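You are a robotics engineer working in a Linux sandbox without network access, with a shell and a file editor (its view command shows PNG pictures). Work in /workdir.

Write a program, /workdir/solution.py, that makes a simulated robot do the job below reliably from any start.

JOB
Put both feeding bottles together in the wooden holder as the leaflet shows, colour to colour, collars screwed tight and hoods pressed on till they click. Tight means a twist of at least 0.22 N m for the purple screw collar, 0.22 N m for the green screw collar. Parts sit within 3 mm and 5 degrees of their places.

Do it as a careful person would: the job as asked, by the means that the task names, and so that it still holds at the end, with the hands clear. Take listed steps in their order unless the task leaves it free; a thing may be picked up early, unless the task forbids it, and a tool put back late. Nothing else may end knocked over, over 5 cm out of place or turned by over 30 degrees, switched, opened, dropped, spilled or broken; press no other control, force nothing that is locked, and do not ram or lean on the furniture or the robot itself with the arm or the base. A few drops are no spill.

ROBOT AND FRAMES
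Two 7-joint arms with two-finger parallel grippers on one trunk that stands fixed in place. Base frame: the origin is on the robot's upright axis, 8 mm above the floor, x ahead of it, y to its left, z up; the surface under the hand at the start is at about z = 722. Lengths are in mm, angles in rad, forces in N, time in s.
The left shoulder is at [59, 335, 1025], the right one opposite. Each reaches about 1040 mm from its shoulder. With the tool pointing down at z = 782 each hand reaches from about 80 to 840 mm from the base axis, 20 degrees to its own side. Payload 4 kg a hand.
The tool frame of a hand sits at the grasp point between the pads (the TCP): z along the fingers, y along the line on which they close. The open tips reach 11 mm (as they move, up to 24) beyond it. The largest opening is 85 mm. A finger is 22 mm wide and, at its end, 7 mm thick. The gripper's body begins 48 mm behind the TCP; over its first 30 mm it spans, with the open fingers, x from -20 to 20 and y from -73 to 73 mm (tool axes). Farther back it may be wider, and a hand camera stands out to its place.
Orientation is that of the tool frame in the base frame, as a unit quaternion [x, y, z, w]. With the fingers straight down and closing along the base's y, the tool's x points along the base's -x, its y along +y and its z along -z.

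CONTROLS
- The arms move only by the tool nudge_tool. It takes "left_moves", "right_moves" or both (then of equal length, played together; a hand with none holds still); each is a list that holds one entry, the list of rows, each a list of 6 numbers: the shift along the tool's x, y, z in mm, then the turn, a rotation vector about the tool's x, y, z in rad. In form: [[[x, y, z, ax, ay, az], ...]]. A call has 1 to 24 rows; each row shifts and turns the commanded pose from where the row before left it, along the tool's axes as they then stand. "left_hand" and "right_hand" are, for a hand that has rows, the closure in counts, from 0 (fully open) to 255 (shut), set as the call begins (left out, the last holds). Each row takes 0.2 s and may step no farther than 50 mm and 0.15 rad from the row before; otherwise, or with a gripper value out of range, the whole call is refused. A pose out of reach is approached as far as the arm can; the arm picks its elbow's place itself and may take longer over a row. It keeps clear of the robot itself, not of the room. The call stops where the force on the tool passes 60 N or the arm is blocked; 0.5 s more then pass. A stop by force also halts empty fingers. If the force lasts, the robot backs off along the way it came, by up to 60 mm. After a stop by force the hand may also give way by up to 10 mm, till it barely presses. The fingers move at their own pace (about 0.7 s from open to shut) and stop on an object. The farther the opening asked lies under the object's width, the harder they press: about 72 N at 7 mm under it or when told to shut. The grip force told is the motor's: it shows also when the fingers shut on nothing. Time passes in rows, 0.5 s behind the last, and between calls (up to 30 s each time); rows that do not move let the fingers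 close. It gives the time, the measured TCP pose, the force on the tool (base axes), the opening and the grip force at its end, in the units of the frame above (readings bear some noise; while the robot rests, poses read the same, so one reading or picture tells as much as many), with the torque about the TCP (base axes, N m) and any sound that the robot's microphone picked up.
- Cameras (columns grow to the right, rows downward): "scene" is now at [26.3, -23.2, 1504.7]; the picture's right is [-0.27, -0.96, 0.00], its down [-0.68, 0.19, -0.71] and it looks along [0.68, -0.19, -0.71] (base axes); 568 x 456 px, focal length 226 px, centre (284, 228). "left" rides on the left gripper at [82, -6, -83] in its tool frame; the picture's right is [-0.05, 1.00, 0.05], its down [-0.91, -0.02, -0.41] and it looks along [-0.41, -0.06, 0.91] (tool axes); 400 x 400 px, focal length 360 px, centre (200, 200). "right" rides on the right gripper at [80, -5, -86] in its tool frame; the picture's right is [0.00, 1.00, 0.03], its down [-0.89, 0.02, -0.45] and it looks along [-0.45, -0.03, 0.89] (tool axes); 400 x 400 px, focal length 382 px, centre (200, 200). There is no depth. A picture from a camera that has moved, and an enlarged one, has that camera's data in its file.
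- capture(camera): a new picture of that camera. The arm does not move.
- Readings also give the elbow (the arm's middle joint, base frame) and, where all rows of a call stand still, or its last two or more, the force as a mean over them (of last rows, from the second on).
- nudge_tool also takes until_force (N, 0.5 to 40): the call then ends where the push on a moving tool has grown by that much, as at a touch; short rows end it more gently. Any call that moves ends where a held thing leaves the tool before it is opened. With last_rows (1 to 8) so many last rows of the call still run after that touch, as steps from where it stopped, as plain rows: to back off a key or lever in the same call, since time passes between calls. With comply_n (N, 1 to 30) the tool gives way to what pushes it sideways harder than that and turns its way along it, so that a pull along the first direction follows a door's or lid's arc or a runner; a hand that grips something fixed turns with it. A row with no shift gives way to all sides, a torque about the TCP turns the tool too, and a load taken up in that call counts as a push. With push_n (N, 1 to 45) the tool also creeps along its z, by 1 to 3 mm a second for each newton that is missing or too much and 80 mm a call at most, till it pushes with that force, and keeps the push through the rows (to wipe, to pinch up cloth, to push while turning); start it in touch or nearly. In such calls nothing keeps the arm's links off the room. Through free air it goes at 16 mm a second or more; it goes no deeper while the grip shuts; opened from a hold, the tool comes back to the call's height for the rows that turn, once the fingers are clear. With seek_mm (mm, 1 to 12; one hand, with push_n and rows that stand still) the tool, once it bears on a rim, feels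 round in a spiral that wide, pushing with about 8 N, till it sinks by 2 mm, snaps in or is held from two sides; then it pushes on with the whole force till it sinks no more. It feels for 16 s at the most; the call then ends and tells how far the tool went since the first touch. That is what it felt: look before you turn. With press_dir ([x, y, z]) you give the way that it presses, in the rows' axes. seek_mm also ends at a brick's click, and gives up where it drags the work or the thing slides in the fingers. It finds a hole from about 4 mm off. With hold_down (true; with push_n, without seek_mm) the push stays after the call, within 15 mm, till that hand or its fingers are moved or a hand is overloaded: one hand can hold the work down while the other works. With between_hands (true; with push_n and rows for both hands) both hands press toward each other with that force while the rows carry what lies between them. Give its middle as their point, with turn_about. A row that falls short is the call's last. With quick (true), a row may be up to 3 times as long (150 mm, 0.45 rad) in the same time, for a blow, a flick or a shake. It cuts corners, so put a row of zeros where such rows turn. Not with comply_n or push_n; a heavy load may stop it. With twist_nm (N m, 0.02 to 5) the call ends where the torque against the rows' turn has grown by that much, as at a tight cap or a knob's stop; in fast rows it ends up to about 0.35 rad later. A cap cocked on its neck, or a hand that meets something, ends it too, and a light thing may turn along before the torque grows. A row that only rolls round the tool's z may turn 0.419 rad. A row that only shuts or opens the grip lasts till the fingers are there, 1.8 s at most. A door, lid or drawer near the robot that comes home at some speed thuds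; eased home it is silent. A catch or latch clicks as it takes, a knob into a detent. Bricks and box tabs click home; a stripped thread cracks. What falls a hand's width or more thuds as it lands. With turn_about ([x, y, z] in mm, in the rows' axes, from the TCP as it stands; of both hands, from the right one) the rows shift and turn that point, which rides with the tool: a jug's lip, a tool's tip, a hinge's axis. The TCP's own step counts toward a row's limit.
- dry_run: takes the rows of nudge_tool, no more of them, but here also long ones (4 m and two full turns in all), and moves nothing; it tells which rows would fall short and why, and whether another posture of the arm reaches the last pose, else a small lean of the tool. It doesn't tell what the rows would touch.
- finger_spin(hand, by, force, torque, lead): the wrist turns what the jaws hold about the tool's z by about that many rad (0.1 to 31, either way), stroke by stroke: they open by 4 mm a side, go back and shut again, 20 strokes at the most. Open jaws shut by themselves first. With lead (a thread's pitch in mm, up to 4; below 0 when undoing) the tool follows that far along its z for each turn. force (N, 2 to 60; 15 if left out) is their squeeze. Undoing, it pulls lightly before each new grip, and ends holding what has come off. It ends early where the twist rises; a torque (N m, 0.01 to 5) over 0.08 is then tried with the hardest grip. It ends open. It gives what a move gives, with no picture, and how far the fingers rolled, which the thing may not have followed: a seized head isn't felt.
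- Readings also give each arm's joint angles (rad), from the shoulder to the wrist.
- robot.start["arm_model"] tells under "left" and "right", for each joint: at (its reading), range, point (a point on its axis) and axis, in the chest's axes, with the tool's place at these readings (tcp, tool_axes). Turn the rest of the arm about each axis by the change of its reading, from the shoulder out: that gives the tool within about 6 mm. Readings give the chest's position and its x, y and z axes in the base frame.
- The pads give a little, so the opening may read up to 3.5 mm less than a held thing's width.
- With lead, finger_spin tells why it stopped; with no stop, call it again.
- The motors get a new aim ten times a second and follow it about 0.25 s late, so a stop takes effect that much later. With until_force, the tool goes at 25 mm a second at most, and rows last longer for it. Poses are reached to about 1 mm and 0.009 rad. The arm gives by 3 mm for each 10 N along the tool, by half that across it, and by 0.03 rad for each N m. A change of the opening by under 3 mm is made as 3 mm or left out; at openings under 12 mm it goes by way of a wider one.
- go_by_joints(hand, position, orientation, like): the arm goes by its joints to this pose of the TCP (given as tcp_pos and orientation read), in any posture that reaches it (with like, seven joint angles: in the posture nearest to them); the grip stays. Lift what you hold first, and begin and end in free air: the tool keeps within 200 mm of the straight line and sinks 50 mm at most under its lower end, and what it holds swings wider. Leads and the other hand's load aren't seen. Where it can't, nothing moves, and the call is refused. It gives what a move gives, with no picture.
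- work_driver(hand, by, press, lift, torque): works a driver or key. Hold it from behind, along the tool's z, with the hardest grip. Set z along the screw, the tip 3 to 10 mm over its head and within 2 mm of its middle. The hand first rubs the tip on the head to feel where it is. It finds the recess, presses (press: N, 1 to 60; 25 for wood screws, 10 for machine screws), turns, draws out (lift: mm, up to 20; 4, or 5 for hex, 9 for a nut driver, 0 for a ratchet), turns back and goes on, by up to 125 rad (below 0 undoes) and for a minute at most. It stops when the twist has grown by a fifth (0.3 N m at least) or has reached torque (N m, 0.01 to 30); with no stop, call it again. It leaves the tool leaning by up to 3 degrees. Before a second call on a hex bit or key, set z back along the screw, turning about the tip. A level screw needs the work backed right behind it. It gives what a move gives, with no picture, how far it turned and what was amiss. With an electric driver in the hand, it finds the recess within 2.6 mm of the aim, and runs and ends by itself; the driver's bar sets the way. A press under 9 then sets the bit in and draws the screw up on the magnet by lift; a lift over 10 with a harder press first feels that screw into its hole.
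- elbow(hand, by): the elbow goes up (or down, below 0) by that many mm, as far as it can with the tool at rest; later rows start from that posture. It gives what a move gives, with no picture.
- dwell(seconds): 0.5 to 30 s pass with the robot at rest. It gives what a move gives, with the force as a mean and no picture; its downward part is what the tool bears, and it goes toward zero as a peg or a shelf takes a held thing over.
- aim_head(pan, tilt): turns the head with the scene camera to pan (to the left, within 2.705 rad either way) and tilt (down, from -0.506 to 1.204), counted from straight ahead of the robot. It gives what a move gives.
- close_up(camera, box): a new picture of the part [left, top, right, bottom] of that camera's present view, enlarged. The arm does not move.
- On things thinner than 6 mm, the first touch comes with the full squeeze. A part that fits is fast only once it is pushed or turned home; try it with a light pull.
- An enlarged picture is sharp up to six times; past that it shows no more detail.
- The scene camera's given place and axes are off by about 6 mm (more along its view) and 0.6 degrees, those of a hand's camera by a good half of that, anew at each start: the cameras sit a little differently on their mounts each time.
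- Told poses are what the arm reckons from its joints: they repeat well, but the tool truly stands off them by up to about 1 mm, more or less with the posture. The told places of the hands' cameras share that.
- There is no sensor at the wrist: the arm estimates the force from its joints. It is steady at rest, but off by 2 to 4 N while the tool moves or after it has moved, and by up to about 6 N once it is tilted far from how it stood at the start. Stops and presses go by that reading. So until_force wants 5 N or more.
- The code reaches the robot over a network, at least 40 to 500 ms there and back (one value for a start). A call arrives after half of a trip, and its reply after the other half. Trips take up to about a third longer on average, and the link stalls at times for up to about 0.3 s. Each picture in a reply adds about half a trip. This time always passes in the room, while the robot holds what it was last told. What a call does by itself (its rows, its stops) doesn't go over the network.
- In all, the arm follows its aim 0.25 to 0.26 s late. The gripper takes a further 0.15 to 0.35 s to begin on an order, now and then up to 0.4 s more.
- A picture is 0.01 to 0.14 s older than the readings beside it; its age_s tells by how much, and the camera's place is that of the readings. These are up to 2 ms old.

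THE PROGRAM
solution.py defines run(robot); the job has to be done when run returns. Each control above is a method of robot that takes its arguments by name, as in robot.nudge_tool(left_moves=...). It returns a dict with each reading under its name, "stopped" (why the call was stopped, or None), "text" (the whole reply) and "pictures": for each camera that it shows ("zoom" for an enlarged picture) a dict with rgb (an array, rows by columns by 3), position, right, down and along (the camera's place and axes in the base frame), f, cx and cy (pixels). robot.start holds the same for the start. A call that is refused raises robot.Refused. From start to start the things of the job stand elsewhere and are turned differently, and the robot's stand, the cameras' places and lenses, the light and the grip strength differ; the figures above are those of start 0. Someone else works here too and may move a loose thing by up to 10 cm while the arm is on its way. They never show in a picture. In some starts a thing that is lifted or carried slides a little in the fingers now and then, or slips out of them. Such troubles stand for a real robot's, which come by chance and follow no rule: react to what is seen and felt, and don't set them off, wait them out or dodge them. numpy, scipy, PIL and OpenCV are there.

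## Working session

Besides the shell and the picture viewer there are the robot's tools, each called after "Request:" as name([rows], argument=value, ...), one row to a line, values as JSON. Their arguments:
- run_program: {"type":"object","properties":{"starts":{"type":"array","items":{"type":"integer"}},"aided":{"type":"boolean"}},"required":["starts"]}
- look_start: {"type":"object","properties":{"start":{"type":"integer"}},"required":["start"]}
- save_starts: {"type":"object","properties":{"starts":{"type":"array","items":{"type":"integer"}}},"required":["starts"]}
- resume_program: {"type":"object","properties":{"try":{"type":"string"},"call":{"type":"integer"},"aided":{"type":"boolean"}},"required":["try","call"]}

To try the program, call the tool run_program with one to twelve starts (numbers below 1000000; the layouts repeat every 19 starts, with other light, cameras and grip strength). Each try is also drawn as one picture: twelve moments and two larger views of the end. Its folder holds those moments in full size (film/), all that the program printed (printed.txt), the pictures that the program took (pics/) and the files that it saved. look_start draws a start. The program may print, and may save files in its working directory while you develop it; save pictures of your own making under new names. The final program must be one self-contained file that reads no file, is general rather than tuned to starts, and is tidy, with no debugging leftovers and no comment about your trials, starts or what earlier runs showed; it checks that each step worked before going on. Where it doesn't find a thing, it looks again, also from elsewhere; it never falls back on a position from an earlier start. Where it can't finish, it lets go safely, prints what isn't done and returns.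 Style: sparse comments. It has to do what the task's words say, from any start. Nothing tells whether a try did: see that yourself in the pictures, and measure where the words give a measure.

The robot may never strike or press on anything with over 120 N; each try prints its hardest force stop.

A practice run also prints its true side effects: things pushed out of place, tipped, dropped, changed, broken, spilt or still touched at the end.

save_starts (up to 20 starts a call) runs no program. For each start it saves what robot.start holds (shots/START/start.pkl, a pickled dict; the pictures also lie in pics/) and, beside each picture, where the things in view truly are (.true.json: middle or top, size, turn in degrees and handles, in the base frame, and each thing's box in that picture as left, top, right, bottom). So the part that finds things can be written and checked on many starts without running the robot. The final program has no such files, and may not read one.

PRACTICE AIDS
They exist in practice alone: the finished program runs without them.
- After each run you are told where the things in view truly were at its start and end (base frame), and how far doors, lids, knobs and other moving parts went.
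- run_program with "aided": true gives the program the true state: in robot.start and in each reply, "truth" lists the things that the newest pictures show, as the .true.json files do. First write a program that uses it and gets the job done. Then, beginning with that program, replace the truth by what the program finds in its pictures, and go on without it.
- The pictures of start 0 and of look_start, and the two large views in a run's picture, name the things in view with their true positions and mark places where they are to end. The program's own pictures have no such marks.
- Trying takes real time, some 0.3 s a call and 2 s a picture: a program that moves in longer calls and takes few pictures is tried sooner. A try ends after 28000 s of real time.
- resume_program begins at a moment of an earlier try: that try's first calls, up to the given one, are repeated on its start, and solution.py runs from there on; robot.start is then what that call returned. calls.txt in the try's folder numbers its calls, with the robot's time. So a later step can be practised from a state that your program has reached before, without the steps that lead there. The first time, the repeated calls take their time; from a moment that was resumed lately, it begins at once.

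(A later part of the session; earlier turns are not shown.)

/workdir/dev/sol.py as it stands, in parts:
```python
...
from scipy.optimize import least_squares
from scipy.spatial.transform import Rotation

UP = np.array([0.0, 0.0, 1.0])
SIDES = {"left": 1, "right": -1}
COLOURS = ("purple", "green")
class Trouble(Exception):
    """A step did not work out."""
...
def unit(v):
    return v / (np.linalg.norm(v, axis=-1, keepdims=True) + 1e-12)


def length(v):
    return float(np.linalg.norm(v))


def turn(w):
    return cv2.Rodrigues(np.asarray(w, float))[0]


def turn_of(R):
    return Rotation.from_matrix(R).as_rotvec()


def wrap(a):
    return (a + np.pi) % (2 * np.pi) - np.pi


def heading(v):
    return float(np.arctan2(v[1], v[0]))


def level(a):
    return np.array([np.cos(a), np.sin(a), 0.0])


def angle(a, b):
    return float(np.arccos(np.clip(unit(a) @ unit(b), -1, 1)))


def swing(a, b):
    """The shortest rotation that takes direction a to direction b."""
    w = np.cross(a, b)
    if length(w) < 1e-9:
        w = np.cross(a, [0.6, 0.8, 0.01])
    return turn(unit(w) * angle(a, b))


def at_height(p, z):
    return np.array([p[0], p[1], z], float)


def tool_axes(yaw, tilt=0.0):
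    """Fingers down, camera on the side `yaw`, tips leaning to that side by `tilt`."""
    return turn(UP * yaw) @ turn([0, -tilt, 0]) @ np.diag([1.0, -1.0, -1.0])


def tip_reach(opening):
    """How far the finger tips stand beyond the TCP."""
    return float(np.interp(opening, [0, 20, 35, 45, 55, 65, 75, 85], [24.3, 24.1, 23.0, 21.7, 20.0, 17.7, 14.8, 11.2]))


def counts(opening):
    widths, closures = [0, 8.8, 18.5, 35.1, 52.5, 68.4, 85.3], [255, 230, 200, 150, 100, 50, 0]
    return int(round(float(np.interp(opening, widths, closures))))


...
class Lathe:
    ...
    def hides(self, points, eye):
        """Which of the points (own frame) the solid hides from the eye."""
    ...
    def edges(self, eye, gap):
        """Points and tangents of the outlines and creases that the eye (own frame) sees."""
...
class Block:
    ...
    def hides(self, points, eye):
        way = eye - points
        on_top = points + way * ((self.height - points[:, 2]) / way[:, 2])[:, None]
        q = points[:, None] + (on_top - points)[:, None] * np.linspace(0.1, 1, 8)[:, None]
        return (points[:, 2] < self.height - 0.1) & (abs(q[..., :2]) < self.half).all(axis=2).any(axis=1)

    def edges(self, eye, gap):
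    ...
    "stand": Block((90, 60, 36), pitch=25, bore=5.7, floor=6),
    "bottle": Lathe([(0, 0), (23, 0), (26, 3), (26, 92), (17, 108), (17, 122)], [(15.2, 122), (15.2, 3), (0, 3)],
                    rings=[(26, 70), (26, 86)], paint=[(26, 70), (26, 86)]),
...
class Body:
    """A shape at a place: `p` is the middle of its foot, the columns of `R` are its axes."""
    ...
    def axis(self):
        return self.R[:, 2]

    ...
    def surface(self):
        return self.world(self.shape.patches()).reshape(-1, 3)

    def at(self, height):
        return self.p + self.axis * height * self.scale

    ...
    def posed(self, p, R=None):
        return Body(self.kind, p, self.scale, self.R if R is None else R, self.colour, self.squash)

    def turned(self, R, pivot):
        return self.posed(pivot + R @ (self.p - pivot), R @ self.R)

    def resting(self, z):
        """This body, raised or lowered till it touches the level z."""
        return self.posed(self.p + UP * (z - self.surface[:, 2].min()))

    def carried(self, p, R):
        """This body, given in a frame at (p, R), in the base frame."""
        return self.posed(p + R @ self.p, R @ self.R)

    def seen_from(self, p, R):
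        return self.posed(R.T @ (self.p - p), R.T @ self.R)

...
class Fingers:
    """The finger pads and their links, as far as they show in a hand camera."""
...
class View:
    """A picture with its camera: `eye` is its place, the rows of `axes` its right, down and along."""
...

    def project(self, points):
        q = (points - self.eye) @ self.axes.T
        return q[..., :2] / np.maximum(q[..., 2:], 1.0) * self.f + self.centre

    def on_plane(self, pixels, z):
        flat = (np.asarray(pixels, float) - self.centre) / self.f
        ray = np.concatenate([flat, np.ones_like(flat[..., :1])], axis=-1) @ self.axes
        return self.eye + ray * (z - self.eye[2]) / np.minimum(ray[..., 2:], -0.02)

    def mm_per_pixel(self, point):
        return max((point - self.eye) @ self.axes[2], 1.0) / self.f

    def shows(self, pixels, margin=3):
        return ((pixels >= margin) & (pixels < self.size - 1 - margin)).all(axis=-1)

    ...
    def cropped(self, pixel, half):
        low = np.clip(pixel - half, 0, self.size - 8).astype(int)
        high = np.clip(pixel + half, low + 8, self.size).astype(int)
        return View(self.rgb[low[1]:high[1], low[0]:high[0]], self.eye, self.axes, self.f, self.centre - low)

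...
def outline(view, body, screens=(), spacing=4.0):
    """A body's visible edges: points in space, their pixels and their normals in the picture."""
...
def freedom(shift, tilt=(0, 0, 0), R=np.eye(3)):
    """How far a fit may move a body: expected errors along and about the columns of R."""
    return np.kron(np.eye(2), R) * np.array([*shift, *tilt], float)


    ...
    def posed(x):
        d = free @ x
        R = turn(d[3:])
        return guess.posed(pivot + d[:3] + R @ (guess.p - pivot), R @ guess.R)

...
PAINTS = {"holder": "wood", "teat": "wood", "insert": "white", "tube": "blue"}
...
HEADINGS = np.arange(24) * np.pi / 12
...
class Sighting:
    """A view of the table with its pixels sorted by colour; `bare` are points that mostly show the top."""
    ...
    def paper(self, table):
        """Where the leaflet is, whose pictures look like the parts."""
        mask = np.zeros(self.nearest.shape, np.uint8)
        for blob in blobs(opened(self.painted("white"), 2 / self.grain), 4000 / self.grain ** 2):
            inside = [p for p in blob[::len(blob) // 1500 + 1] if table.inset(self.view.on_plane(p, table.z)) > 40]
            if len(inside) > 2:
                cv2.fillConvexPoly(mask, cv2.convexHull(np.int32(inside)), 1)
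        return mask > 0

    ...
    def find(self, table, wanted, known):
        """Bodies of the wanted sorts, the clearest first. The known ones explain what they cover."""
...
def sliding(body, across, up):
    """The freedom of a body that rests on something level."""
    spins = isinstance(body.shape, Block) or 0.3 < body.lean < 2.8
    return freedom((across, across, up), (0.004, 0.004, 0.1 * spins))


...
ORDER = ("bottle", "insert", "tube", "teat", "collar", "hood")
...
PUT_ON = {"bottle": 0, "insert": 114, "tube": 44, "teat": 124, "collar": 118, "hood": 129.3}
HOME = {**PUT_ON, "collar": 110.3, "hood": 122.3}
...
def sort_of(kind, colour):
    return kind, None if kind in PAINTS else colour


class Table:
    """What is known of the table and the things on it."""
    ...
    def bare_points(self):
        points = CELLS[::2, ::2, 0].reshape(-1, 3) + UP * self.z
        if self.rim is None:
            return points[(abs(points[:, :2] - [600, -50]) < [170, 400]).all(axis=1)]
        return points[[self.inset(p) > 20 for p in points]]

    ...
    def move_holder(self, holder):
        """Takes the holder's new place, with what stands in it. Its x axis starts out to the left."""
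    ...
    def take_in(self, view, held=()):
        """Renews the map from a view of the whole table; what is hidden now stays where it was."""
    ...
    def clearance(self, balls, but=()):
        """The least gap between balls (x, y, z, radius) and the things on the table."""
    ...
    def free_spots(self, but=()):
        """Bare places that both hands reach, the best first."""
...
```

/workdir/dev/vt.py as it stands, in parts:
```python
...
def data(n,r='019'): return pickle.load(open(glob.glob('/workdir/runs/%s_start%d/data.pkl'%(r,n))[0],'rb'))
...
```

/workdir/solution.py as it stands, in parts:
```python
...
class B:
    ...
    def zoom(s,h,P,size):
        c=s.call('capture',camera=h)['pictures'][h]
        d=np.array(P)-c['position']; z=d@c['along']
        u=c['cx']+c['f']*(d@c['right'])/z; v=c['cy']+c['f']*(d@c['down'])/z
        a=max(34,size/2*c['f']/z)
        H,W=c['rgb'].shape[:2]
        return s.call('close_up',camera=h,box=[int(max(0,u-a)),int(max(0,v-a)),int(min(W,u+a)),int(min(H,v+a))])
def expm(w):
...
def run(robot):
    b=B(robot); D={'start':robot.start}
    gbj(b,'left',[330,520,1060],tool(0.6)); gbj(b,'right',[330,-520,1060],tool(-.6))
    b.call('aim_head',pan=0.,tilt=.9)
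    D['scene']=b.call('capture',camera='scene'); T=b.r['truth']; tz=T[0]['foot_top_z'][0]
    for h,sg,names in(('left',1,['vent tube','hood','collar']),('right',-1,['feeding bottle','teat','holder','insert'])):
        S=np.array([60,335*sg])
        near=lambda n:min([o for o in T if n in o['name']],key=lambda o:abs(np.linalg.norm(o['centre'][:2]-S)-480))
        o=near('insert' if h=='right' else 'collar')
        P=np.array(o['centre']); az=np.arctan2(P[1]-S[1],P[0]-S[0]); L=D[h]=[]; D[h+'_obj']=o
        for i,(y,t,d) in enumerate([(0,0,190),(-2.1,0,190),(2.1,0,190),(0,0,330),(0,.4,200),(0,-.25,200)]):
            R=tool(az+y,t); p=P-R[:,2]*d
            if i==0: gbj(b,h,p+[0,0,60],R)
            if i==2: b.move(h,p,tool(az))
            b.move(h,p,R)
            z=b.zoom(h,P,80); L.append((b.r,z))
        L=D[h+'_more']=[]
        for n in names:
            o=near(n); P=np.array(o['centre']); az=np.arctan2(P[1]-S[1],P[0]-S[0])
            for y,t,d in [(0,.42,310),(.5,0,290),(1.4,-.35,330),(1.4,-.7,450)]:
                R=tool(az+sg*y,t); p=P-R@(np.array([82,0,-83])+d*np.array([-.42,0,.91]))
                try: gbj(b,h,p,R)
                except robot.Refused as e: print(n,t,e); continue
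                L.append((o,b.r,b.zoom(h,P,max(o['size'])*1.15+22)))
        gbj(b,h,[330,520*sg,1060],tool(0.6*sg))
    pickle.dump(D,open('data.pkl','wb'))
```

```bash
cd /workdir && sed -i 's/\[(15.2, 122), (15.2, 3), (0, 3)\],$/\n                    [(15.2, 122), (15.2, 108), (0, 108)],/' src/b_shapes.py && sed -i 's/(17, 122)\], $/(17, 122)],/' src/b_shapes.py && python3 - <<'E'
s=open('src/c_fit.py').read()
s=s.replace('''    def project(self, points):''','''    @classmethod
    def of(cls, picture):
        u, _, vt = np.linalg.svd([picture["right"], picture["down"], picture["along"]])
        centre = picture["cx"] - 0.5, picture["cy"] - 0.5
        return cls(np.asarray(picture["rgb"]), np.array(picture["position"], float), u @ vt, picture["f"], centre)

    def corrected(self, error):
        """The view with its camera shifted and turned, along and about its own axes."""
        return View(self.rgb, self.eye + error[:3] @ self.axes, turn(error[3:]).T @ self.axes, self.f, self.centre)

    def project(self, points):''')
open('src/c_fit.py','w').write(s)
E
cat > src/f_arm.py <<'E'


# ---------------------------------------------------------------- arms

LINKS = (420.8, 314.4, 309.5)
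PAD_BALLS = 12


class Rig:
    """The robot with its latest readings."""

    def __init__(self, robot):
        self.robot, self.readings = robot, robot.start

    def call(self, control, **arguments):
        try:
            reply = getattr(self.robot, control)(**arguments)
        except self.robot.Refused as refusal:
            raise Trouble(f"{control} was refused: {refusal}") from None
        if "left_tcp_pos" in reply:
            self.readings = reply
        return reply


class Hand:
    """One arm. `held` is the body in its fingers, in the tool's frame."""

    def __init__(self, rig, name):
        self.rig, self.name, self.side = rig, name, SIDES[name]
        self.shoulder = np.array(rig.readings["chest position"]) + [60, 329 * self.side, 0]
        self.signs = np.array([-self.side, 1, self.side, 1, self.side, 1, self.side])
        self.rest = self.shoulder + [270, 190 * self.side, 35], tool_axes(0.6 * self.side)
        view = View.of(rig.readings["pictures"][name])
        self.lens = View(view.rgb, (view.eye - self.p) @ self.R, view.axes @ self.R, view.f, view.centre)
        self.camera_error = np.zeros(6)
        self.held = None

    def reading(self, what):
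        return np.array(self.rig.readings[f"{self.name}_{what}"], float)

    @property
    def p(self):
        return self.reading("tcp_pos")

    @property
    def R(self):
        return Rotation.from_quat(self.reading("orientation")).as_matrix()

    @property
    def opening(self):
        return float(self.reading("grip_width"))

    @property
    def grips(self):
        return self.reading("grip_force") > 2.5

    @property
    def load(self):
        return self.held.carried(self.p, self.R)

    def joints(self, p, R):
        """The joint angles for a pose with the elbow up, or None."""
        upper, fore, hand = LINKS
        wrist = p - R[:, 2] * hand - self.shoulder
        bend = (wrist @ wrist - upper ** 2 - fore ** 2) / (2 * upper * fore)
        if not -0.75 < bend < 0.93 or wrist[0] < 120:
            return None
        elbow = np.arccos(bend)
        lift = angle(wrist, UP) - np.arcsin(fore * np.sin(elbow) / length(wrist))
        M = (turn(UP * heading(wrist)) @ turn([0, lift + elbow, 0])).T @ R
        roll = wrap(2 * heading(M[:, 2])) / 2
        M = turn(-UP * roll) @ M
        q = np.array([heading(wrist), lift, 0, elbow, roll, np.arctan2(M[0, 2], M[2, 2]),
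                      np.arctan2(-M[1, 0], -M[1, 1])])
        return q if abs(q[5]) < 1.95 and abs(q[6]) < 2.85 else None

    def chain(self, q):
        """The shoulder, elbow, wrist and TCP at these joint angles, and the tool's axes."""
        points, R = [self.shoulder], np.eye(3)
        for k, link in enumerate(LINKS):
            R = R @ turn(UP * q[2 * k]) @ turn([0, q[2 * k + 1], 0])
            points.append(points[-1] + R[:, 2] * link)
        return np.array(points), R @ turn(UP * (q[6] + np.pi))

    def balls(self, p, R, q, opening):
        """Balls (x, y, z, radius) that fill the finger pads, then the rest of the hand and the arm."""
        half, tip = opening / 2, tip_reach(opening)
        finger = np.array([(6, half + 4, tip - 5, 5.5), (5, half + 7, tip - 15, 8), (5, half + 7, tip - 29, 8),
                           (8, half + 10, tip - 44, 10), (7, half + 25, tip - 53, 11),
                           (7, half / 2 + 44, tip - 77, 12), (7, 62, tip - 101, 12), (0, 13, -71, 21)])
        fingers = (finger[:, None] * [[1, 1, 1, 1], [-1, 1, 1, 1], [1, -1, 1, 1], [-1, -1, 1, 1]]).reshape(-1, 4)
        camera = self.lens.eye - 17 * self.lens.axes[2]
        balls = np.vstack([fingers, [(*camera, 24), (-45, 0, -106, 28), (58, 20, -160, 32), (58, -20, -160, 32)],
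                           [(0, 0, z, 45) for z in (-135, -190, -250)]])
        balls[:, :3] = p + balls[:, :3] @ R.T
        joints = self.chain(q)[0]
        arm = np.vstack([np.linspace(joints[0], joints[1], 7), np.linspace(joints[1], joints[2], 7)])
        return np.vstack([balls, np.c_[arm, np.full(len(arm), 58)]])

    def present_balls(self):
        return self.balls(self.p, self.R, self.reading("joint angles") * self.signs, self.opening)

    def nudge(self, rows, **options):
        for first in range(0, len(rows), 24):
            moves = {f"{self.name}_moves": [np.array(rows[first:first + 24], float).tolist()]}
            reply = self.rig.call("nudge_tool", **moves, **options)
            if reply["stopped"]:
                break
        return reply

    def follow(self, poses, **options):
        path = [(self.p, self.R), *poses]
        return self.nudge([[*(b - a) @ A, *turn_of(A.T @ B)] for (a, A), (b, B) in zip(path, path[1:])], **options)

    def move(self, p, R=None, step=30.0, **options):
        """A straight move in rows of at most `step` mm."""
        p0, R0 = self.p, self.R
        w = np.zeros(3) if R is None else turn_of(R @ R0.T)
        n = int(max(length(p - p0) / step, length(w) / 0.12)) + 1
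        return self.follow([(p0 + (p - p0) * k / n, turn(w * k / n) @ R0) for k in range(1, n + 1)], **options)

    def settle(self, p, R):
        """A straight move that is repeated till the tool is just there."""
        for _ in range(3):
            if self.move(p, R)["stopped"]:
                raise Trouble(f"the {self.name} hand was stopped on its way")
            if length(self.p - p) < 0.5:
                break

    def swing_to(self, p, R):
        reply = self.rig.call("go_by_joints", hand=self.name, position=p.tolist(),
                              orientation=Rotation.from_matrix(R).as_quat().tolist(),
                              like=(self.joints(p, R) * self.signs).tolist())
        if reply["stopped"] or length(self.p - p) > 15:
            raise Trouble(f"the {self.name} hand was stopped on its way: {reply['stopped']}")

    def grip(self, opening):
        self.nudge([np.zeros(6)], **{f"{self.name}_hand": counts(opening)})

    def camera(self, p, R):
        lens = self.lens
        return View(lens.rgb, p + R @ lens.eye, lens.axes @ R.T, lens.f, lens.centre).corrected(self.camera_error)

    def screens(self, p, R):
        """What of the hand hides things from its camera."""
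        return [Fingers(p, R, self.opening)] + ([self.held.carried(p, R)] if self.held else [])

    def look(self, body=None, margin=0.0):
        """A picture, enlarged to a body and a margin round it."""
        if body is None:
            picture = self.rig.call("capture", camera=self.name)["pictures"][self.name]
        else:
            view = self.camera(self.p, self.R)
            pixels = np.clip(view.project(body.surface), 0, view.size)
            side = np.ptp(pixels, axis=0).max() + 2 * margin / view.mm_per_pixel(body.middle)
            side = int(np.clip(side, view.size.min() / 6, view.size.min()))
            corner = np.clip((pixels.min(axis=0) + pixels.max(axis=0) - side) / 2, 0, view.size - side).astype(int)
            box = [*corner.tolist(), *(corner + side).tolist()]
            picture = self.rig.call("close_up", camera=self.name, box=box)["pictures"]["zoom"]
        return View.of(picture).corrected(self.camera_error)
E
cat > src/g_plan.py <<'E'


# ---------------------------------------------------------------- planning

# The width at which a part is gripped, and the height on it down to which the fingers reach.
GRIPS = {"bottle": (52, 66), "insert": (22.4, 11.2), "tube": (15, 91), "teat": (27.6, 6),
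         "collar": (46.5, 3), "hood": (48, 14)}
TILTS = (0, 0.15, 0.3, 0.45, 0.6, 0.75, 0.9, 1.05, 1.2, 1.4, -0.2, -0.45, -0.7, -0.9, -1.1, -1.4)
SPARE = 20


def width_of(body):
    return GRIPS[body.kind][0] * body.scale


def grasp_pose(body, yaw, tilt, floor, low=None):
    """The tool's pose for a grip across the body's axis; yaw and tilt count in the body's frame."""
    R = body.R @ tool_axes(yaw, tilt)
    tip = body.at(low or GRIPS[body.kind][1]) + np.sign(tilt) * 11 * (R[:, 0] - np.cos(2 * tilt) * body.R @ level(yaw))
    tip[2] = max(tip[2], floor + 2 + 11 * abs(R[2, 0]))
    return tip - R[:, 2] * tip_reach(width_of(body)), R


def cheapest(options):
    return min(options, key=lambda option: option[0])


class Planner:
    """Chooses hands, grips, viewpoints and paths that are in reach and clear of things."""

    def __init__(self, table, hands):
        self.table, self.hands = table, hands

    def other(self, hand):
        return self.hands[hand is self.hands[0]]

    def gap(self, hand, p, R, q, but=()):
        """How far the hand and its load keep off the table, its things and the other arm."""
        balls = hand.balls(p, R, q, hand.opening)
        if hand.held:
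            points = hand.held.carried(p, R).surface[::9]
            balls = np.vstack([balls, np.c_[points, np.zeros(len(points))]])
        return min(self.table.clearance(balls, but), (balls[:, 2] - balls[:, 3]).min() - self.table.z,
                   ball_gap(balls, self.other(hand).present_balls()))

    def effort(self, hand, body, yaw, tilt, but, rise=70.0, low=None):
        """How awkward it is to come down on a body with this grip."""
        p, R = grasp_pose(body, yaw, tilt, self.table.z, low)
        q, raised = hand.joints(p, R), hand.joints(p + UP * rise, R)
        if q is None or raised is None or R[2, 2] > 0.05:
            return np.inf
        balls = hand.balls(p, R, q, width_of(body) + SPARE)
        gap = min(self.table.clearance(balls, but), (balls[:, 2] - balls[:, 3])[PAD_BALLS:].min() - self.table.z)
        if gap < -6:
            return np.inf
        strain = sum(max(0, 0.7 - j[3]) + 3 * max(0, 0.45 - abs(j[5])) for j in (q, raised))
        return strain + 0.12 * abs(q[6]) + 0.2 * abs(q[4]) + max(0, 18 - gap) ** 2 / 80 + 2 * max(0, 2 - gap)

    def best_yaw(self, hand, body, tilt, but, rise=70.0):
        across = heading(body.R[2])
        yaws = HEADINGS if body.lean < 0.3 else (across, across + np.pi)
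        return cheapest((self.effort(hand, body, yaw, tilt, but, rise), yaw) for yaw in yaws)

    def carry(self, body, goal, beside, rise):
        """The cheapest way to take a body to a goal in one grip: (cost, hand, tilt, yaw there, yaw at the goal)."""
        ways, picks, puts = [], [], []
        for hand, tilt in itertools.product(self.hands, TILTS):
            hides_tip = body.kind == "tube" and 0.5 < tilt < 1
            slant = abs(tilt) + 0.2 * (tilt < 0) + 1.5 * hides_tip
            pick, yaw = self.best_yaw(hand, body, tilt, [body])
            put, goal_yaw = self.best_yaw(hand, goal, tilt, [body, *beside], rise)
            ways.append((pick + put + slant, hand, tilt, yaw, goal_yaw))
            picks.append(pick + slant / 2)
            puts.append(put + slant)
        return cheapest(ways), min(picks) + min(puts)

    def stopover(self, body):
        """A bare place to set a body down at for a better grip, and the way there."""
        spots = self.table.free_spots(but=[body])
        options = []
        for spot in spots[:12:4]:
            lying = body.posed(body.p + spot - body.middle).resting(self.table.z)
            goals = [lying.turned(turn(UP * a), spot) for a in HEADINGS[::6]] if body.kind == "tube" else [
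                body.posed(spot, np.eye(3))]
            options += [(*self.carry(body, goal, [], 70)[0], goal) for goal in goals]
            if cheapest(options)[0] < 2:
                break
        return cheapest(options)

    def vantage(self, hand, p, R, body, but=()):
        """A place near p from which the hand's camera sees as much as it can of a body."""
        others = self.table.bodies(but=[body, *but])
        options = []
        sideways = [np.zeros(3)] + [level(a) * r for r in (30, 60) for a in HEADINGS[::3]]
        for up, side in itertools.product((0, 35, 70, 120), sideways):
            place = p + UP * up + side
            q, detour = hand.joints(place, R), 0.002 * length(place - p)
            if q is None or (options and detour > cheapest(options)[0]) or self.gap(hand, place, R, q) < 12:
                continue
            view = hand.camera(place, R)
            points = body.edges(view.eye, 5.0)[0]
            seen = view.shows(view.project(points), 15)
            for screen in hand.screens(place, R) + others:
                seen &= ~screen.hides(points, view.eye)
            options.append((1 - seen.mean() + detour, place))
        if not options:
            raise Trouble(f"there is no clear view of the {body.kind}")
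        return cheapest(options)[1]

    def path(self, hand, p, R):
        """Poses by which the hand gets to (p, R) over whatever stands between."""
        def raised(place, axes, z):
            place = at_height(place, max(place[2], z))
            inward = -level(heading(place - axes[:, 2] * LINKS[2] - hand.shoulder))
            places = (place + inward * d for d in (0, 15, -15, 30, -30, 60, -60, 100, 150))
            return next(((v, axes) for v in places if hand.joints(v, axes) is not None), None)

        options = []
        for z in min(p[2], hand.p[2]) + np.arange(0, 330, 30):
            poses = [raised(hand.p, hand.R, 0), raised(hand.p, hand.R, z), raised(p, R, z), (p, R)]
            if None in poses:
                continue
            qs = [hand.joints(*pose) for pose in poses]
            gaps = []
            for a, b in zip(qs, qs[1:]):
                for q in np.linspace(a, b, int(abs(b - a) @ [25, 20, 0, 15, 8, 8, 3]) + 2):
                    joints, axes = hand.chain(q)
                    gaps.append(self.gap(hand, joints[-1], axes, q))
            if min(gaps) > min(25, gaps[0] - 1, gaps[-1] - 1):
                return poses[1:]
            options.append((-min(gaps), poses[1:]))
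        if not options or cheapest(options)[0] > -3:
            raise Trouble(f"the {hand.name} hand has no clear way")
        return cheapest(options)[1]

    def screwing(self, stack):
        """How one hand steadies a bottle, as (hand, yaw, tilt), and the other turns its collar."""
        bottle, collar = (b.posed(b.p, np.eye(3)) for b in (stack[0], stack[-1]))

        def grips(hand, body, tilt, rise, low=None):
            for yaw in HEADINGS:
                cost = self.effort(hand, body, yaw, tilt, stack, rise, low)
                p, R = grasp_pose(body, yaw, tilt, self.table.z, low)
                yield cost, yaw, hand.balls(p, R, hand.joints(p, R), width_of(body) + 12) if cost < 12 else None

        options = [(np.inf,)]
        for helper in self.hands:
            turns = {tilt: list(grips(self.other(helper), collar, tilt, 55)) for tilt in (0, 0.15, 0.3, 0.45, -0.3)}
            for helper_tilt in (1.25, 1.4, 1.5):
                for cost, helper_yaw, holding in grips(helper, bottle, helper_tilt, 130, STEADY_AT):
                    if holding is None or cost > cheapest(options)[0]:
                        continue
                    for tilt, poses in turns.items():
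                        costs = np.array([np.inf if balls is None else c + max(0, 12 - ball_gap(balls, holding)) ** 2 / 30
                                          for c, _, balls in poses])
                        for steps in (2, 3, 4, 6, 7):
                            worst = np.max([np.roll(costs, k) for k in range(steps + 1)], axis=0)
                            options.append((cost + worst.min() + 2 * abs(tilt) + 6 / steps,
                                            (helper, helper_yaw, helper_tilt),
                                            (HEADINGS[np.argmin(worst)], tilt, HEADINGS[steps])))
        if not np.isfinite(cheapest(options)[0]):
            raise Trouble("there is no room for both hands at the bottle")
        return cheapest(options)


STEADY_AT = 58


def ball_gap(a, b):
    return float((cdist(a[:, :3], b[:, :3]) - a[:, 3:] - b[:, 3]).min())
E
sed -i 's/^from scipy.spatial.transform import Rotation/from scipy.spatial.distance import cdist\n&/' src/a_base.py
cat > src/h_job.py <<'E'


# ---------------------------------------------------------------- the job

SURE = 0.38
TOUCH = 7


def name_of(kind, colour):
    return f"{colour} {kind}" if kind not in PAINTS else f"{kind} of the {colour} bottle"


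def solve_cameras(marks, sights):
    """The hand cameras' errors, the marks' places, the table's height and the scale.

    Each hand saw one mark from several sides: `sights` holds its (view, fitted body) pairs.
    """
    def unpack(x):
        rows = x[2:].reshape(-1, 8)
        return rows[:, :6], [Body(mark.kind, [*row[6:], x[0]], x[1], colour=mark.colour)
                             for mark, row in zip(marks, rows)]

    def misfit(x):
        out = []
        for error, mark, pairs in zip(*unpack(x), sights):
            out.append(error / [2.5, 2.5, 2.5, 0.005, 0.005, 0.005])
            for view, body in pairs:
                true = view.corrected(error)
                seen = view.axes @ (body.middle - view.eye) * mark.scale / body.scale
                off = true.axes @ (mark.middle - true.eye) - seen
                out.append((off - 0.7 * unit(seen) * (off @ unit(seen))) / 0.25)
        return np.concatenate(out)

    start = np.concatenate([[marks[0].p[2], marks[0].scale], *([0] * 6 + [*mark.p[:2]] for mark in marks)])
    result = least_squares(misfit, least_squares(misfit, start, x_scale="jac").x, x_scale="jac", loss="soft_l1")
    return *unpack(result.x), float(np.sqrt(np.mean(result.fun ** 2)))


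class Job:
    def __init__(self, robot):
        self.rig = Rig(robot)
        self.hands = [Hand(self.rig, name) for name in SIDES]
        self.table = Table()
        self.plan = Planner(self.table, self.hands)
        self.head_error = np.zeros(6)
        self.marks, self.sights, self.mark_pixels = [], [], []
        self.overview = None
        self.misses = 0

    # moving about

    def travel(self, hand, p, R):
        up, over, down = self.plan.path(hand, p, R)
        for pose, far in ((up, False), (over, True), (down, False)):
            shift, spin = length(pose[0] - hand.p), length(turn_of(pose[1] @ hand.R.T))
            if far and (shift > 90 or spin > 0.2):
                hand.swing_to(*pose)
            elif (shift > 3 or spin > 0.02) and hand.move(*pose)["stopped"]:
                raise Trouble(f"the {hand.name} hand was stopped on its way")

    def park(self, hand):
        if length(hand.p - hand.rest[0]) > 20:
            self.travel(hand, *hand.rest)

    def rise(self, hand):
        """Lifts the hand straight up till it and its load are clear."""
        p, R = hand.p, hand.R
        top = p
        for up in range(0, 160, 10):
            q = hand.joints(p + UP * up, R)
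            if q is not None:
                top = p + UP * up
                if self.plan.gap(hand, top, R, q) > 15:
                    break
        if top[2] > p[2] + 1:
            hand.move(top, step=12)

    def approach(self, hand, p, R, body):
        """Takes the hand near (p, R), to where it sees a body."""
        self.travel(hand, self.plan.vantage(hand, p, R, body), R)

    # looking

    def survey(self):
        """Maps the table from a mosaic of the head camera's close-ups."""
        for hand in self.hands:
            self.park(hand)
        whole = View.of(self.rig.call("capture", camera="scene")["pictures"]["scene"])
        rim = Sighting(whole, self.table.bare_points()).rim(self.table.z)
        pixels = whole.project(np.array([[*p, self.table.z + up] for p in rim for up in (0, 60)]))
        zoom = 800 / whole.f
        tile = (whole.size / zoom).astype(int)
        low, high = (np.clip(v, 0, whole.size - tile) for v in (pixels.min(axis=0), pixels.max(axis=0) - tile))
        mosaic = View(cv2.resize(whole.rgb, None, fx=zoom, fy=zoom), whole.eye, whole.axes, whole.f * zoom,
                      (whole.centre + 0.5) * zoom - 0.5)
        steps = [np.linspace(a, b, int(np.ceil((b - a) / n)) + 1).astype(int) for a, b, n in zip(low, high, tile)]
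        for corner in itertools.product(*steps):
            box = np.r_[corner, corner + tile].tolist()
            part = View.of(self.rig.call("close_up", camera="scene", box=box)["pictures"]["zoom"])
            k = mosaic.f / part.f
            cv2.warpAffine(part.rgb, np.c_[k * np.eye(2), mosaic.centre - k * part.centre], mosaic.size.tolist(),
                           mosaic.rgb, cv2.INTER_LINEAR, cv2.BORDER_TRANSPARENT)
        self.overview = mosaic.cropped((low + high + tile) / 2 * zoom, ((high - low + tile) / 2 + [10, 50]) * zoom)
        self.read_overview()

    def read_overview(self):
        self.table.take_in(self.overview.corrected(self.head_error), [h.held for h in self.hands if h.held])

    def sweep(self, sort):
        """Looks for a part from above with the hands' cameras, beginning near the holder."""
        table = self.table
        spots = [np.array([x, y, table.z]) for x in (470, 660, 850) for y in range(-560, 561, 280)]
        for spot in [table.holder.p] + sorted(spots, key=lambda s: length(s - table.holder.p)):
            hand = min(self.hands, key=lambda h: length(h.shoulder - spot))
            tools = [tool_axes(heading(spot - hand.shoulder), tilt) for tilt in (0.3, 0.5, 0.7, 0.9, 0.1)]
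            poses = [(spot - R @ (hand.lens.eye + 420 * hand.lens.axes[2]), R) for R in tools]
            poses = [(p, R) for p, R in poses
                     if hand.joints(p, R) is not None and self.plan.gap(hand, p, R, hand.joints(p, R)) > 20]
            if poses:
                self.park(self.plan.other(hand))
                self.travel(hand, *poses[0])
                found = Sighting(hand.look(), table.bare_points()).find(table, [sort], table.bodies())
                table.loose += found
                if found:
                    return

    def locate(self, sort):
        def candidates():
            return [b for b in self.table.loose if b.sort == sort]

        if not candidates() and self.misses % 3 < 2:
            self.survey()
        if not candidates():
            self.sweep(sort)
        if not candidates():
            raise Trouble("it is nowhere to be seen")
        return candidates()

    def screens(self, hand, body):
        return hand.screens(hand.p, hand.R) + self.table.bodies(but=[body])

    def calibrate(self, hand):
        """Finds the error of a hand's camera by looking at one small part from several sides."""
        table = self.table

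        def unfitness(body):
            room = table.clearance(np.array([[*body.at(90), 0]]), [body])
            return (abs(length((body.p - hand.shoulder)[:2]) - 480) / 100 + (80 - room) / 25 + 5 * body.lean
                    + ("insert", "collar", "teat").index(body.kind) / 2 - 2 * body.score)

        mark = min((b for b in table.loose if b.kind in ("insert", "collar", "teat")), key=unfitness, default=None)
        if mark is None:
            raise Trouble("no small part is to be seen")
        self.park(self.plan.other(hand))
        out, guess, pairs = heading(mark.p - hand.shoulder), mark, []
        for yaw, tilt, distance in ((0, 0, 230), (-2, 0, 190), (0, 0.45, 200), (0, -0.2, 300), (2, 0, 190)):
            tools = [turn(level(out - np.pi / 2) * lean) @ tool_axes(out + yaw, tilt) for lean in np.arange(0, 1, 0.1)]
            poses = [(guess.middle - R[:, 2] * (distance + more), R) for R in tools for more in (0, 60)]
            poses = [(p, R) for p, R in poses
                     if hand.joints(p, R) is not None and self.plan.gap(hand, p, R, hand.joints(p, R)) > 35]
            if not poses:
                continue
            self.travel(hand, *poses[0])
            search = 24 if pairs else 42
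            view, screens = hand.look(guess, search), self.screens(hand, mark)
            free = freedom((10, 10, 10), (0.005, 0.005, 0))
            body = max((fit(view, guess.posed(guess.p + k * (guess.middle - view.eye)), free, screens, search, 1.2)
                        for k in np.linspace(-0.09, 0.09, 10)), key=lambda b: b.score)
            if body.score > SURE:
                pairs.append((view, body))
                middle = view.on_plane(view.project(body.middle), mark.middle[2])
                scale = body.scale * length(middle - view.eye) / length(body.middle - view.eye)
                guess = Body(mark.kind, at_height(middle, mark.p[2]), scale, colour=mark.colour)
            elif not pairs:
                break
        if len(pairs) < 4:
            raise Trouble(f"the {hand.name} camera lost sight of its mark")
        errors, marks, misfit = solve_cameras([*self.marks, guess], [*self.sights, pairs])
        if misfit > 1.5:
            raise Trouble(f"the {hand.name} camera's views disagree")
        self.marks = marks
        self.sights.append(pairs)
        self.mark_pixels.append(self.overview.corrected(self.head_error).project(mark.middle))
        for each, error in zip(self.hands, errors):
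            each.camera_error = error
        table.z, table.scale, table.loose = marks[0].p[2], marks[0].scale, []
        self.align_head()

    def align_head(self):
        """Corrects the head camera so that it sees the marks where the hands measured them."""
        spread = np.array([5, 5, 8, 0.008, 0.008, 0.008])
        places = np.array([mark.middle for mark in self.marks])

        def misfit(x):
            return np.r_[x, (self.overview.corrected(x * spread).project(places) - self.mark_pixels).ravel()]

        self.head_error = least_squares(misfit, np.zeros(6)).x * spread
        self.read_overview()

    def examine(self, hand, body, search):
        """Measures a loose part anew and enters it in the map."""
        table = self.table
        view, screens = hand.look(body, search + 4), self.screens(hand, body)
        guesses = [body]
        if search > 10 and body.surface[:, 2].min() < table.z + 10:
            others = [b for b in table.poses(*body.sort, fallen=True) if abs(b.lean - body.lean) > 0.3]
            guesses += [b.posed(b.p + at_height(body.middle - b.middle, 0)) for b in others if abs(b.axis[2]) > 0.99]
        seen = max((fit(view, g, sliding(g, 4, 0.7), screens, search) for g in guesses), key=lambda b: b.score)
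        table.loose.remove(body)
        if seen.score < SURE:
            self.misses += 1
            raise Trouble(f"the {body.kind} is not where it was seen")
        table.loose.append(seen)
        return seen

    def examine_held(self, hand):
        """Measures how the load sits in the fingers."""
        if not hand.grips:
            raise Trouble(f"the {hand.held.kind} has slipped out of the fingers")
        p, R, guess = hand.p, hand.R, hand.load
        view, pivot = hand.look(guess, 10), p + R[:, 2] * (tip_reach(hand.opening) - 7)
        free, screens = freedom((2, 0.7, 2), (0.015, 0.05, 0), R), [Fingers(p, R, hand.opening)]
        seen = fit(view, guess, free, screens, reach=1.5, pivot=pivot)
        for tilt, drop in itertools.product((0, -0.12, 0.12, -0.3, 0.3), (0, 5, 10)):
            if seen.score < 0.6:
                slid = guess.posed(guess.p - UP * drop).turned(turn(R[:, 1] * tilt), pivot)
                slid = fit(view, slid, 2 * free, screens, 7, pivot=pivot)
                seen = slid if slid.score > seen.score + 0.03 else seen
        if seen.score < 0.8 * SURE:
            raise Trouble(f"the {guess.kind} does not sit in the fingers as it should")
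        hand.held = seen.seen_from(p, R)

    def base_of(self, colour):
        """The thing by which the next part's seat is measured."""
        return ([self.table.holder] + [b for b in self.table.stacks[colour] if b.kind != "tube"])[-1]

    def examine_fixed(self, hand, body):
        """Measures anew where the holder or a part in it stands."""
        seen = fit(hand.look(body, 16), body, sliding(body, 3, 0.7), self.screens(hand, body), 14)
        if seen.score < 0.85 * SURE:
            raise Trouble(f"the {body.kind} is not where it was")
        if body is self.table.holder:
            self.table.move_holder(seen)
        else:
            body.p = at_height(seen.p, body.p[2])
        return seen

    # handling

    def lower(self, hand, p, R, step=2.5):
        """Moves down to p, feeling for a touch; tells how far short it ended."""
        for _ in range(3):
            before = hand.p[2]
            if not hand.move(p, R, step, until_force=TOUCH)["stopped"] or min(hand.p[2] - p[2] - 2, before - hand.p[2]) < 0.7:
                break
        return hand.p[2] - p[2]

    def pick(self, hand, body, yaw, tilt):
        table, width = self.table, width_of(body)
        self.park(self.plan.other(hand))
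        hand.grip(width + SPARE)
        p, R = grasp_pose(body, yaw, tilt, table.z)
        rise = UP * max(55, body.surface[:, 2].max() + 40 - p[2])
        self.approach(hand, p + rise, R, body)
        for search in (22, 8, 8, 8):
            last, body = body, self.examine(hand, body, search)
            if angle(last.axis, body.axis) > 0.4:
                raise Trouble(f"the {body.kind} lies another way than it seemed to")
            p, R = grasp_pose(body, yaw, tilt, table.z)
            if length(hand.p - p) < 3:
                break
            hand.settle(at_height(p, hand.p[2]), R)
            if self.lower(hand, p, R, 5) > 3:
                raise Trouble(f"the fingers met something beside the {body.kind}")
        hand.settle(p, R)
        hand.grip(width - 6.5)
        table.loose.remove(body)
        if not hand.grips or hand.opening > width + 4:
            hand.grip(width + SPARE)
            raise Trouble(f"the fingers missed the {body.kind}")
        squash = min(1, hand.opening / width) if body.kind in ("teat", "hood") else 1
        held = Body(body.kind, body.p, body.scale, body.R @ turn(UP * yaw), body.colour, squash)
        hand.held = held.seen_from(hand.p, hand.R)
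        hand.held.p[1] -= hand.held.at(GRIPS[body.kind][1])[1]
        if hand.move(hand.p + rise, step=12)["stopped"] or not hand.grips:
            raise Trouble(f"the {body.kind} did not come up with the hand")

    def upright_pose(self, hand, R, foot, axis=UP):
        """The tool's pose, near R, in which its load stands at `foot`."""
        R = swing(R @ hand.held.axis, axis) @ R
        return foot - R @ hand.held.p, R

    def release(self, hand):
        """Lets go and lifts the hand clear; gives the body as it was left."""
        load = hand.load
        hand.grip(width_of(load) + SPARE)
        hand.held = None
        hand.move(hand.p + UP * max(40, load.surface[:, 2].max() + 38 - hand.p[2]), step=15)
        return Body(load.kind, load.p, load.scale, load.R, load.colour)

    def set_down(self, hand, goal, R):
        """Puts the load on a bare place of the table."""
        self.travel(hand, *self.upright_pose(hand, R, goal.p + UP * 40, goal.axis))
        self.examine_held(hand)
        p, R = self.upright_pose(hand, hand.R, goal.p, goal.axis)
        hand.settle(p + UP * 12, R)
        self.lower(hand, p - UP, R)
        self.table.loose.append(goal.posed(at_height(self.release(hand).p, goal.p[2])))

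    def put_on(self, hand, colour, R):
        """Sets the load into its seat on one of the bottles."""
        table, kind = self.table, hand.held.kind
        stack = table.stacks[colour]
        rim = max(b.top[2] for b in [table.holder, *stack])
        for _ in range(4):
            p, R = self.upright_pose(hand, R, at_height(table.seat(kind, colour), rim + 22))
            self.approach(hand, p, R, self.base_of(colour))
            self.examine_fixed(hand, self.base_of(colour))
            self.examine_held(hand)
            seat = table.seat(kind, colour)
            p, R = self.upright_pose(hand, hand.R, seat)
            self.travel(hand, p + UP * (rim + 20 - seat[2]), R)
            hand.settle(p + UP * (rim + 5 - seat[2]), R)
            if self.lower(hand, p - UP, R) < 3.5:
                break
            hand.move(p + UP * (rim + 22 - seat[2]), step=10)
        else:
            raise Trouble(f"the {kind} does not go into its seat")
        if not hand.grips:
            raise Trouble(f"the {kind} has slipped out of the fingers")
        if kind == "hood":
            self.press(hand)
        stack.append(self.release(hand).posed(seat, np.eye(3)))
        self.check_seated(hand, colour)

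    def check_seated(self, hand, colour):
        """Makes sure that the newest part of a bottle is in its seat; else it counts as loose again."""
        table, stack = self.table, self.table.stacks[colour]
        part = stack[-1]
        self.approach(hand, hand.p, hand.R, part)
        view, screens = hand.look(part, 12), self.screens(hand, part)
        seats = [table.seat(part.kind, colour, heights) for heights in (HOME, PUT_ON)]
        seen = max((fit(view, part.posed(seat), freedom((1.5, 1.5, 2), (0.04, 0.04, 0)), screens, search)
                    for seat in seats for search in (0, 8)), key=lambda b: b.score)
        off = seen.top - part.posed(seats[0]).top
        if seen.score < 0.85 * SURE or seen.lean > 0.08 or length(off[:2]) > 3.5 or seen.p[2] > seats[1][2] + 2.5:
            stack.pop()
            table.loose += [seen] if seen.score > SURE else []
            raise Trouble(f"the {part.kind} is not in its seat")
        part.p = at_height(seen.middle, np.clip(seen.p[2], seats[0][2], seats[1][2]))

    def press(self, hand):
        """Pushes straight down till something snaps; tells whether it did."""
        start, idle = hand.p, hand.reading("contact_force")
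        aim, snapped = start, False
        for _ in range(20):
            step = at_height(0.8 * (start - hand.p), -1.8)
            reply, aim = hand.move(hand.p + step), aim + step
            snapped = "snap" in str(reply.get("heard")) or "click" in str(reply.get("heard"))
            if reply["stopped"]:
                return snapped
            if snapped or (hand.reading("contact_force") - idle)[2] > 47 or start[2] - hand.p[2] > 13:
                break
        hand.move(hand.p + (hand.p - aim))
        return snapped

    def add(self, kind, colour):
        """Fetches a part and puts it on its bottle, with a stop on the table where that helps."""
        table = self.table
        for _ in range(3):
            bodies = self.locate(sort_of(kind, colour))
            seat, stack = table.seat(kind, colour), table.stacks[colour]
            side = np.sign(seat[1] - table.holder.p[1])
            body = max(bodies, key=lambda b: side * b.p[1] + 2000 * (b is self.staged))
            rise = max(b.top[2] for b in [table.holder, *stack]) - seat[2] + 45
            (cost, hand, tilt, yaw, goal_yaw), apart = self.plan.carry(body, body.posed(seat, np.eye(3)), stack, rise)
            if cost < apart + 0.6 or (np.isfinite(cost) and (kind == "tube" or body is self.staged)):
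                self.pick(hand, body, yaw, tilt)
                return self.put_on(hand, colour, tool_axes(goal_yaw, tilt))
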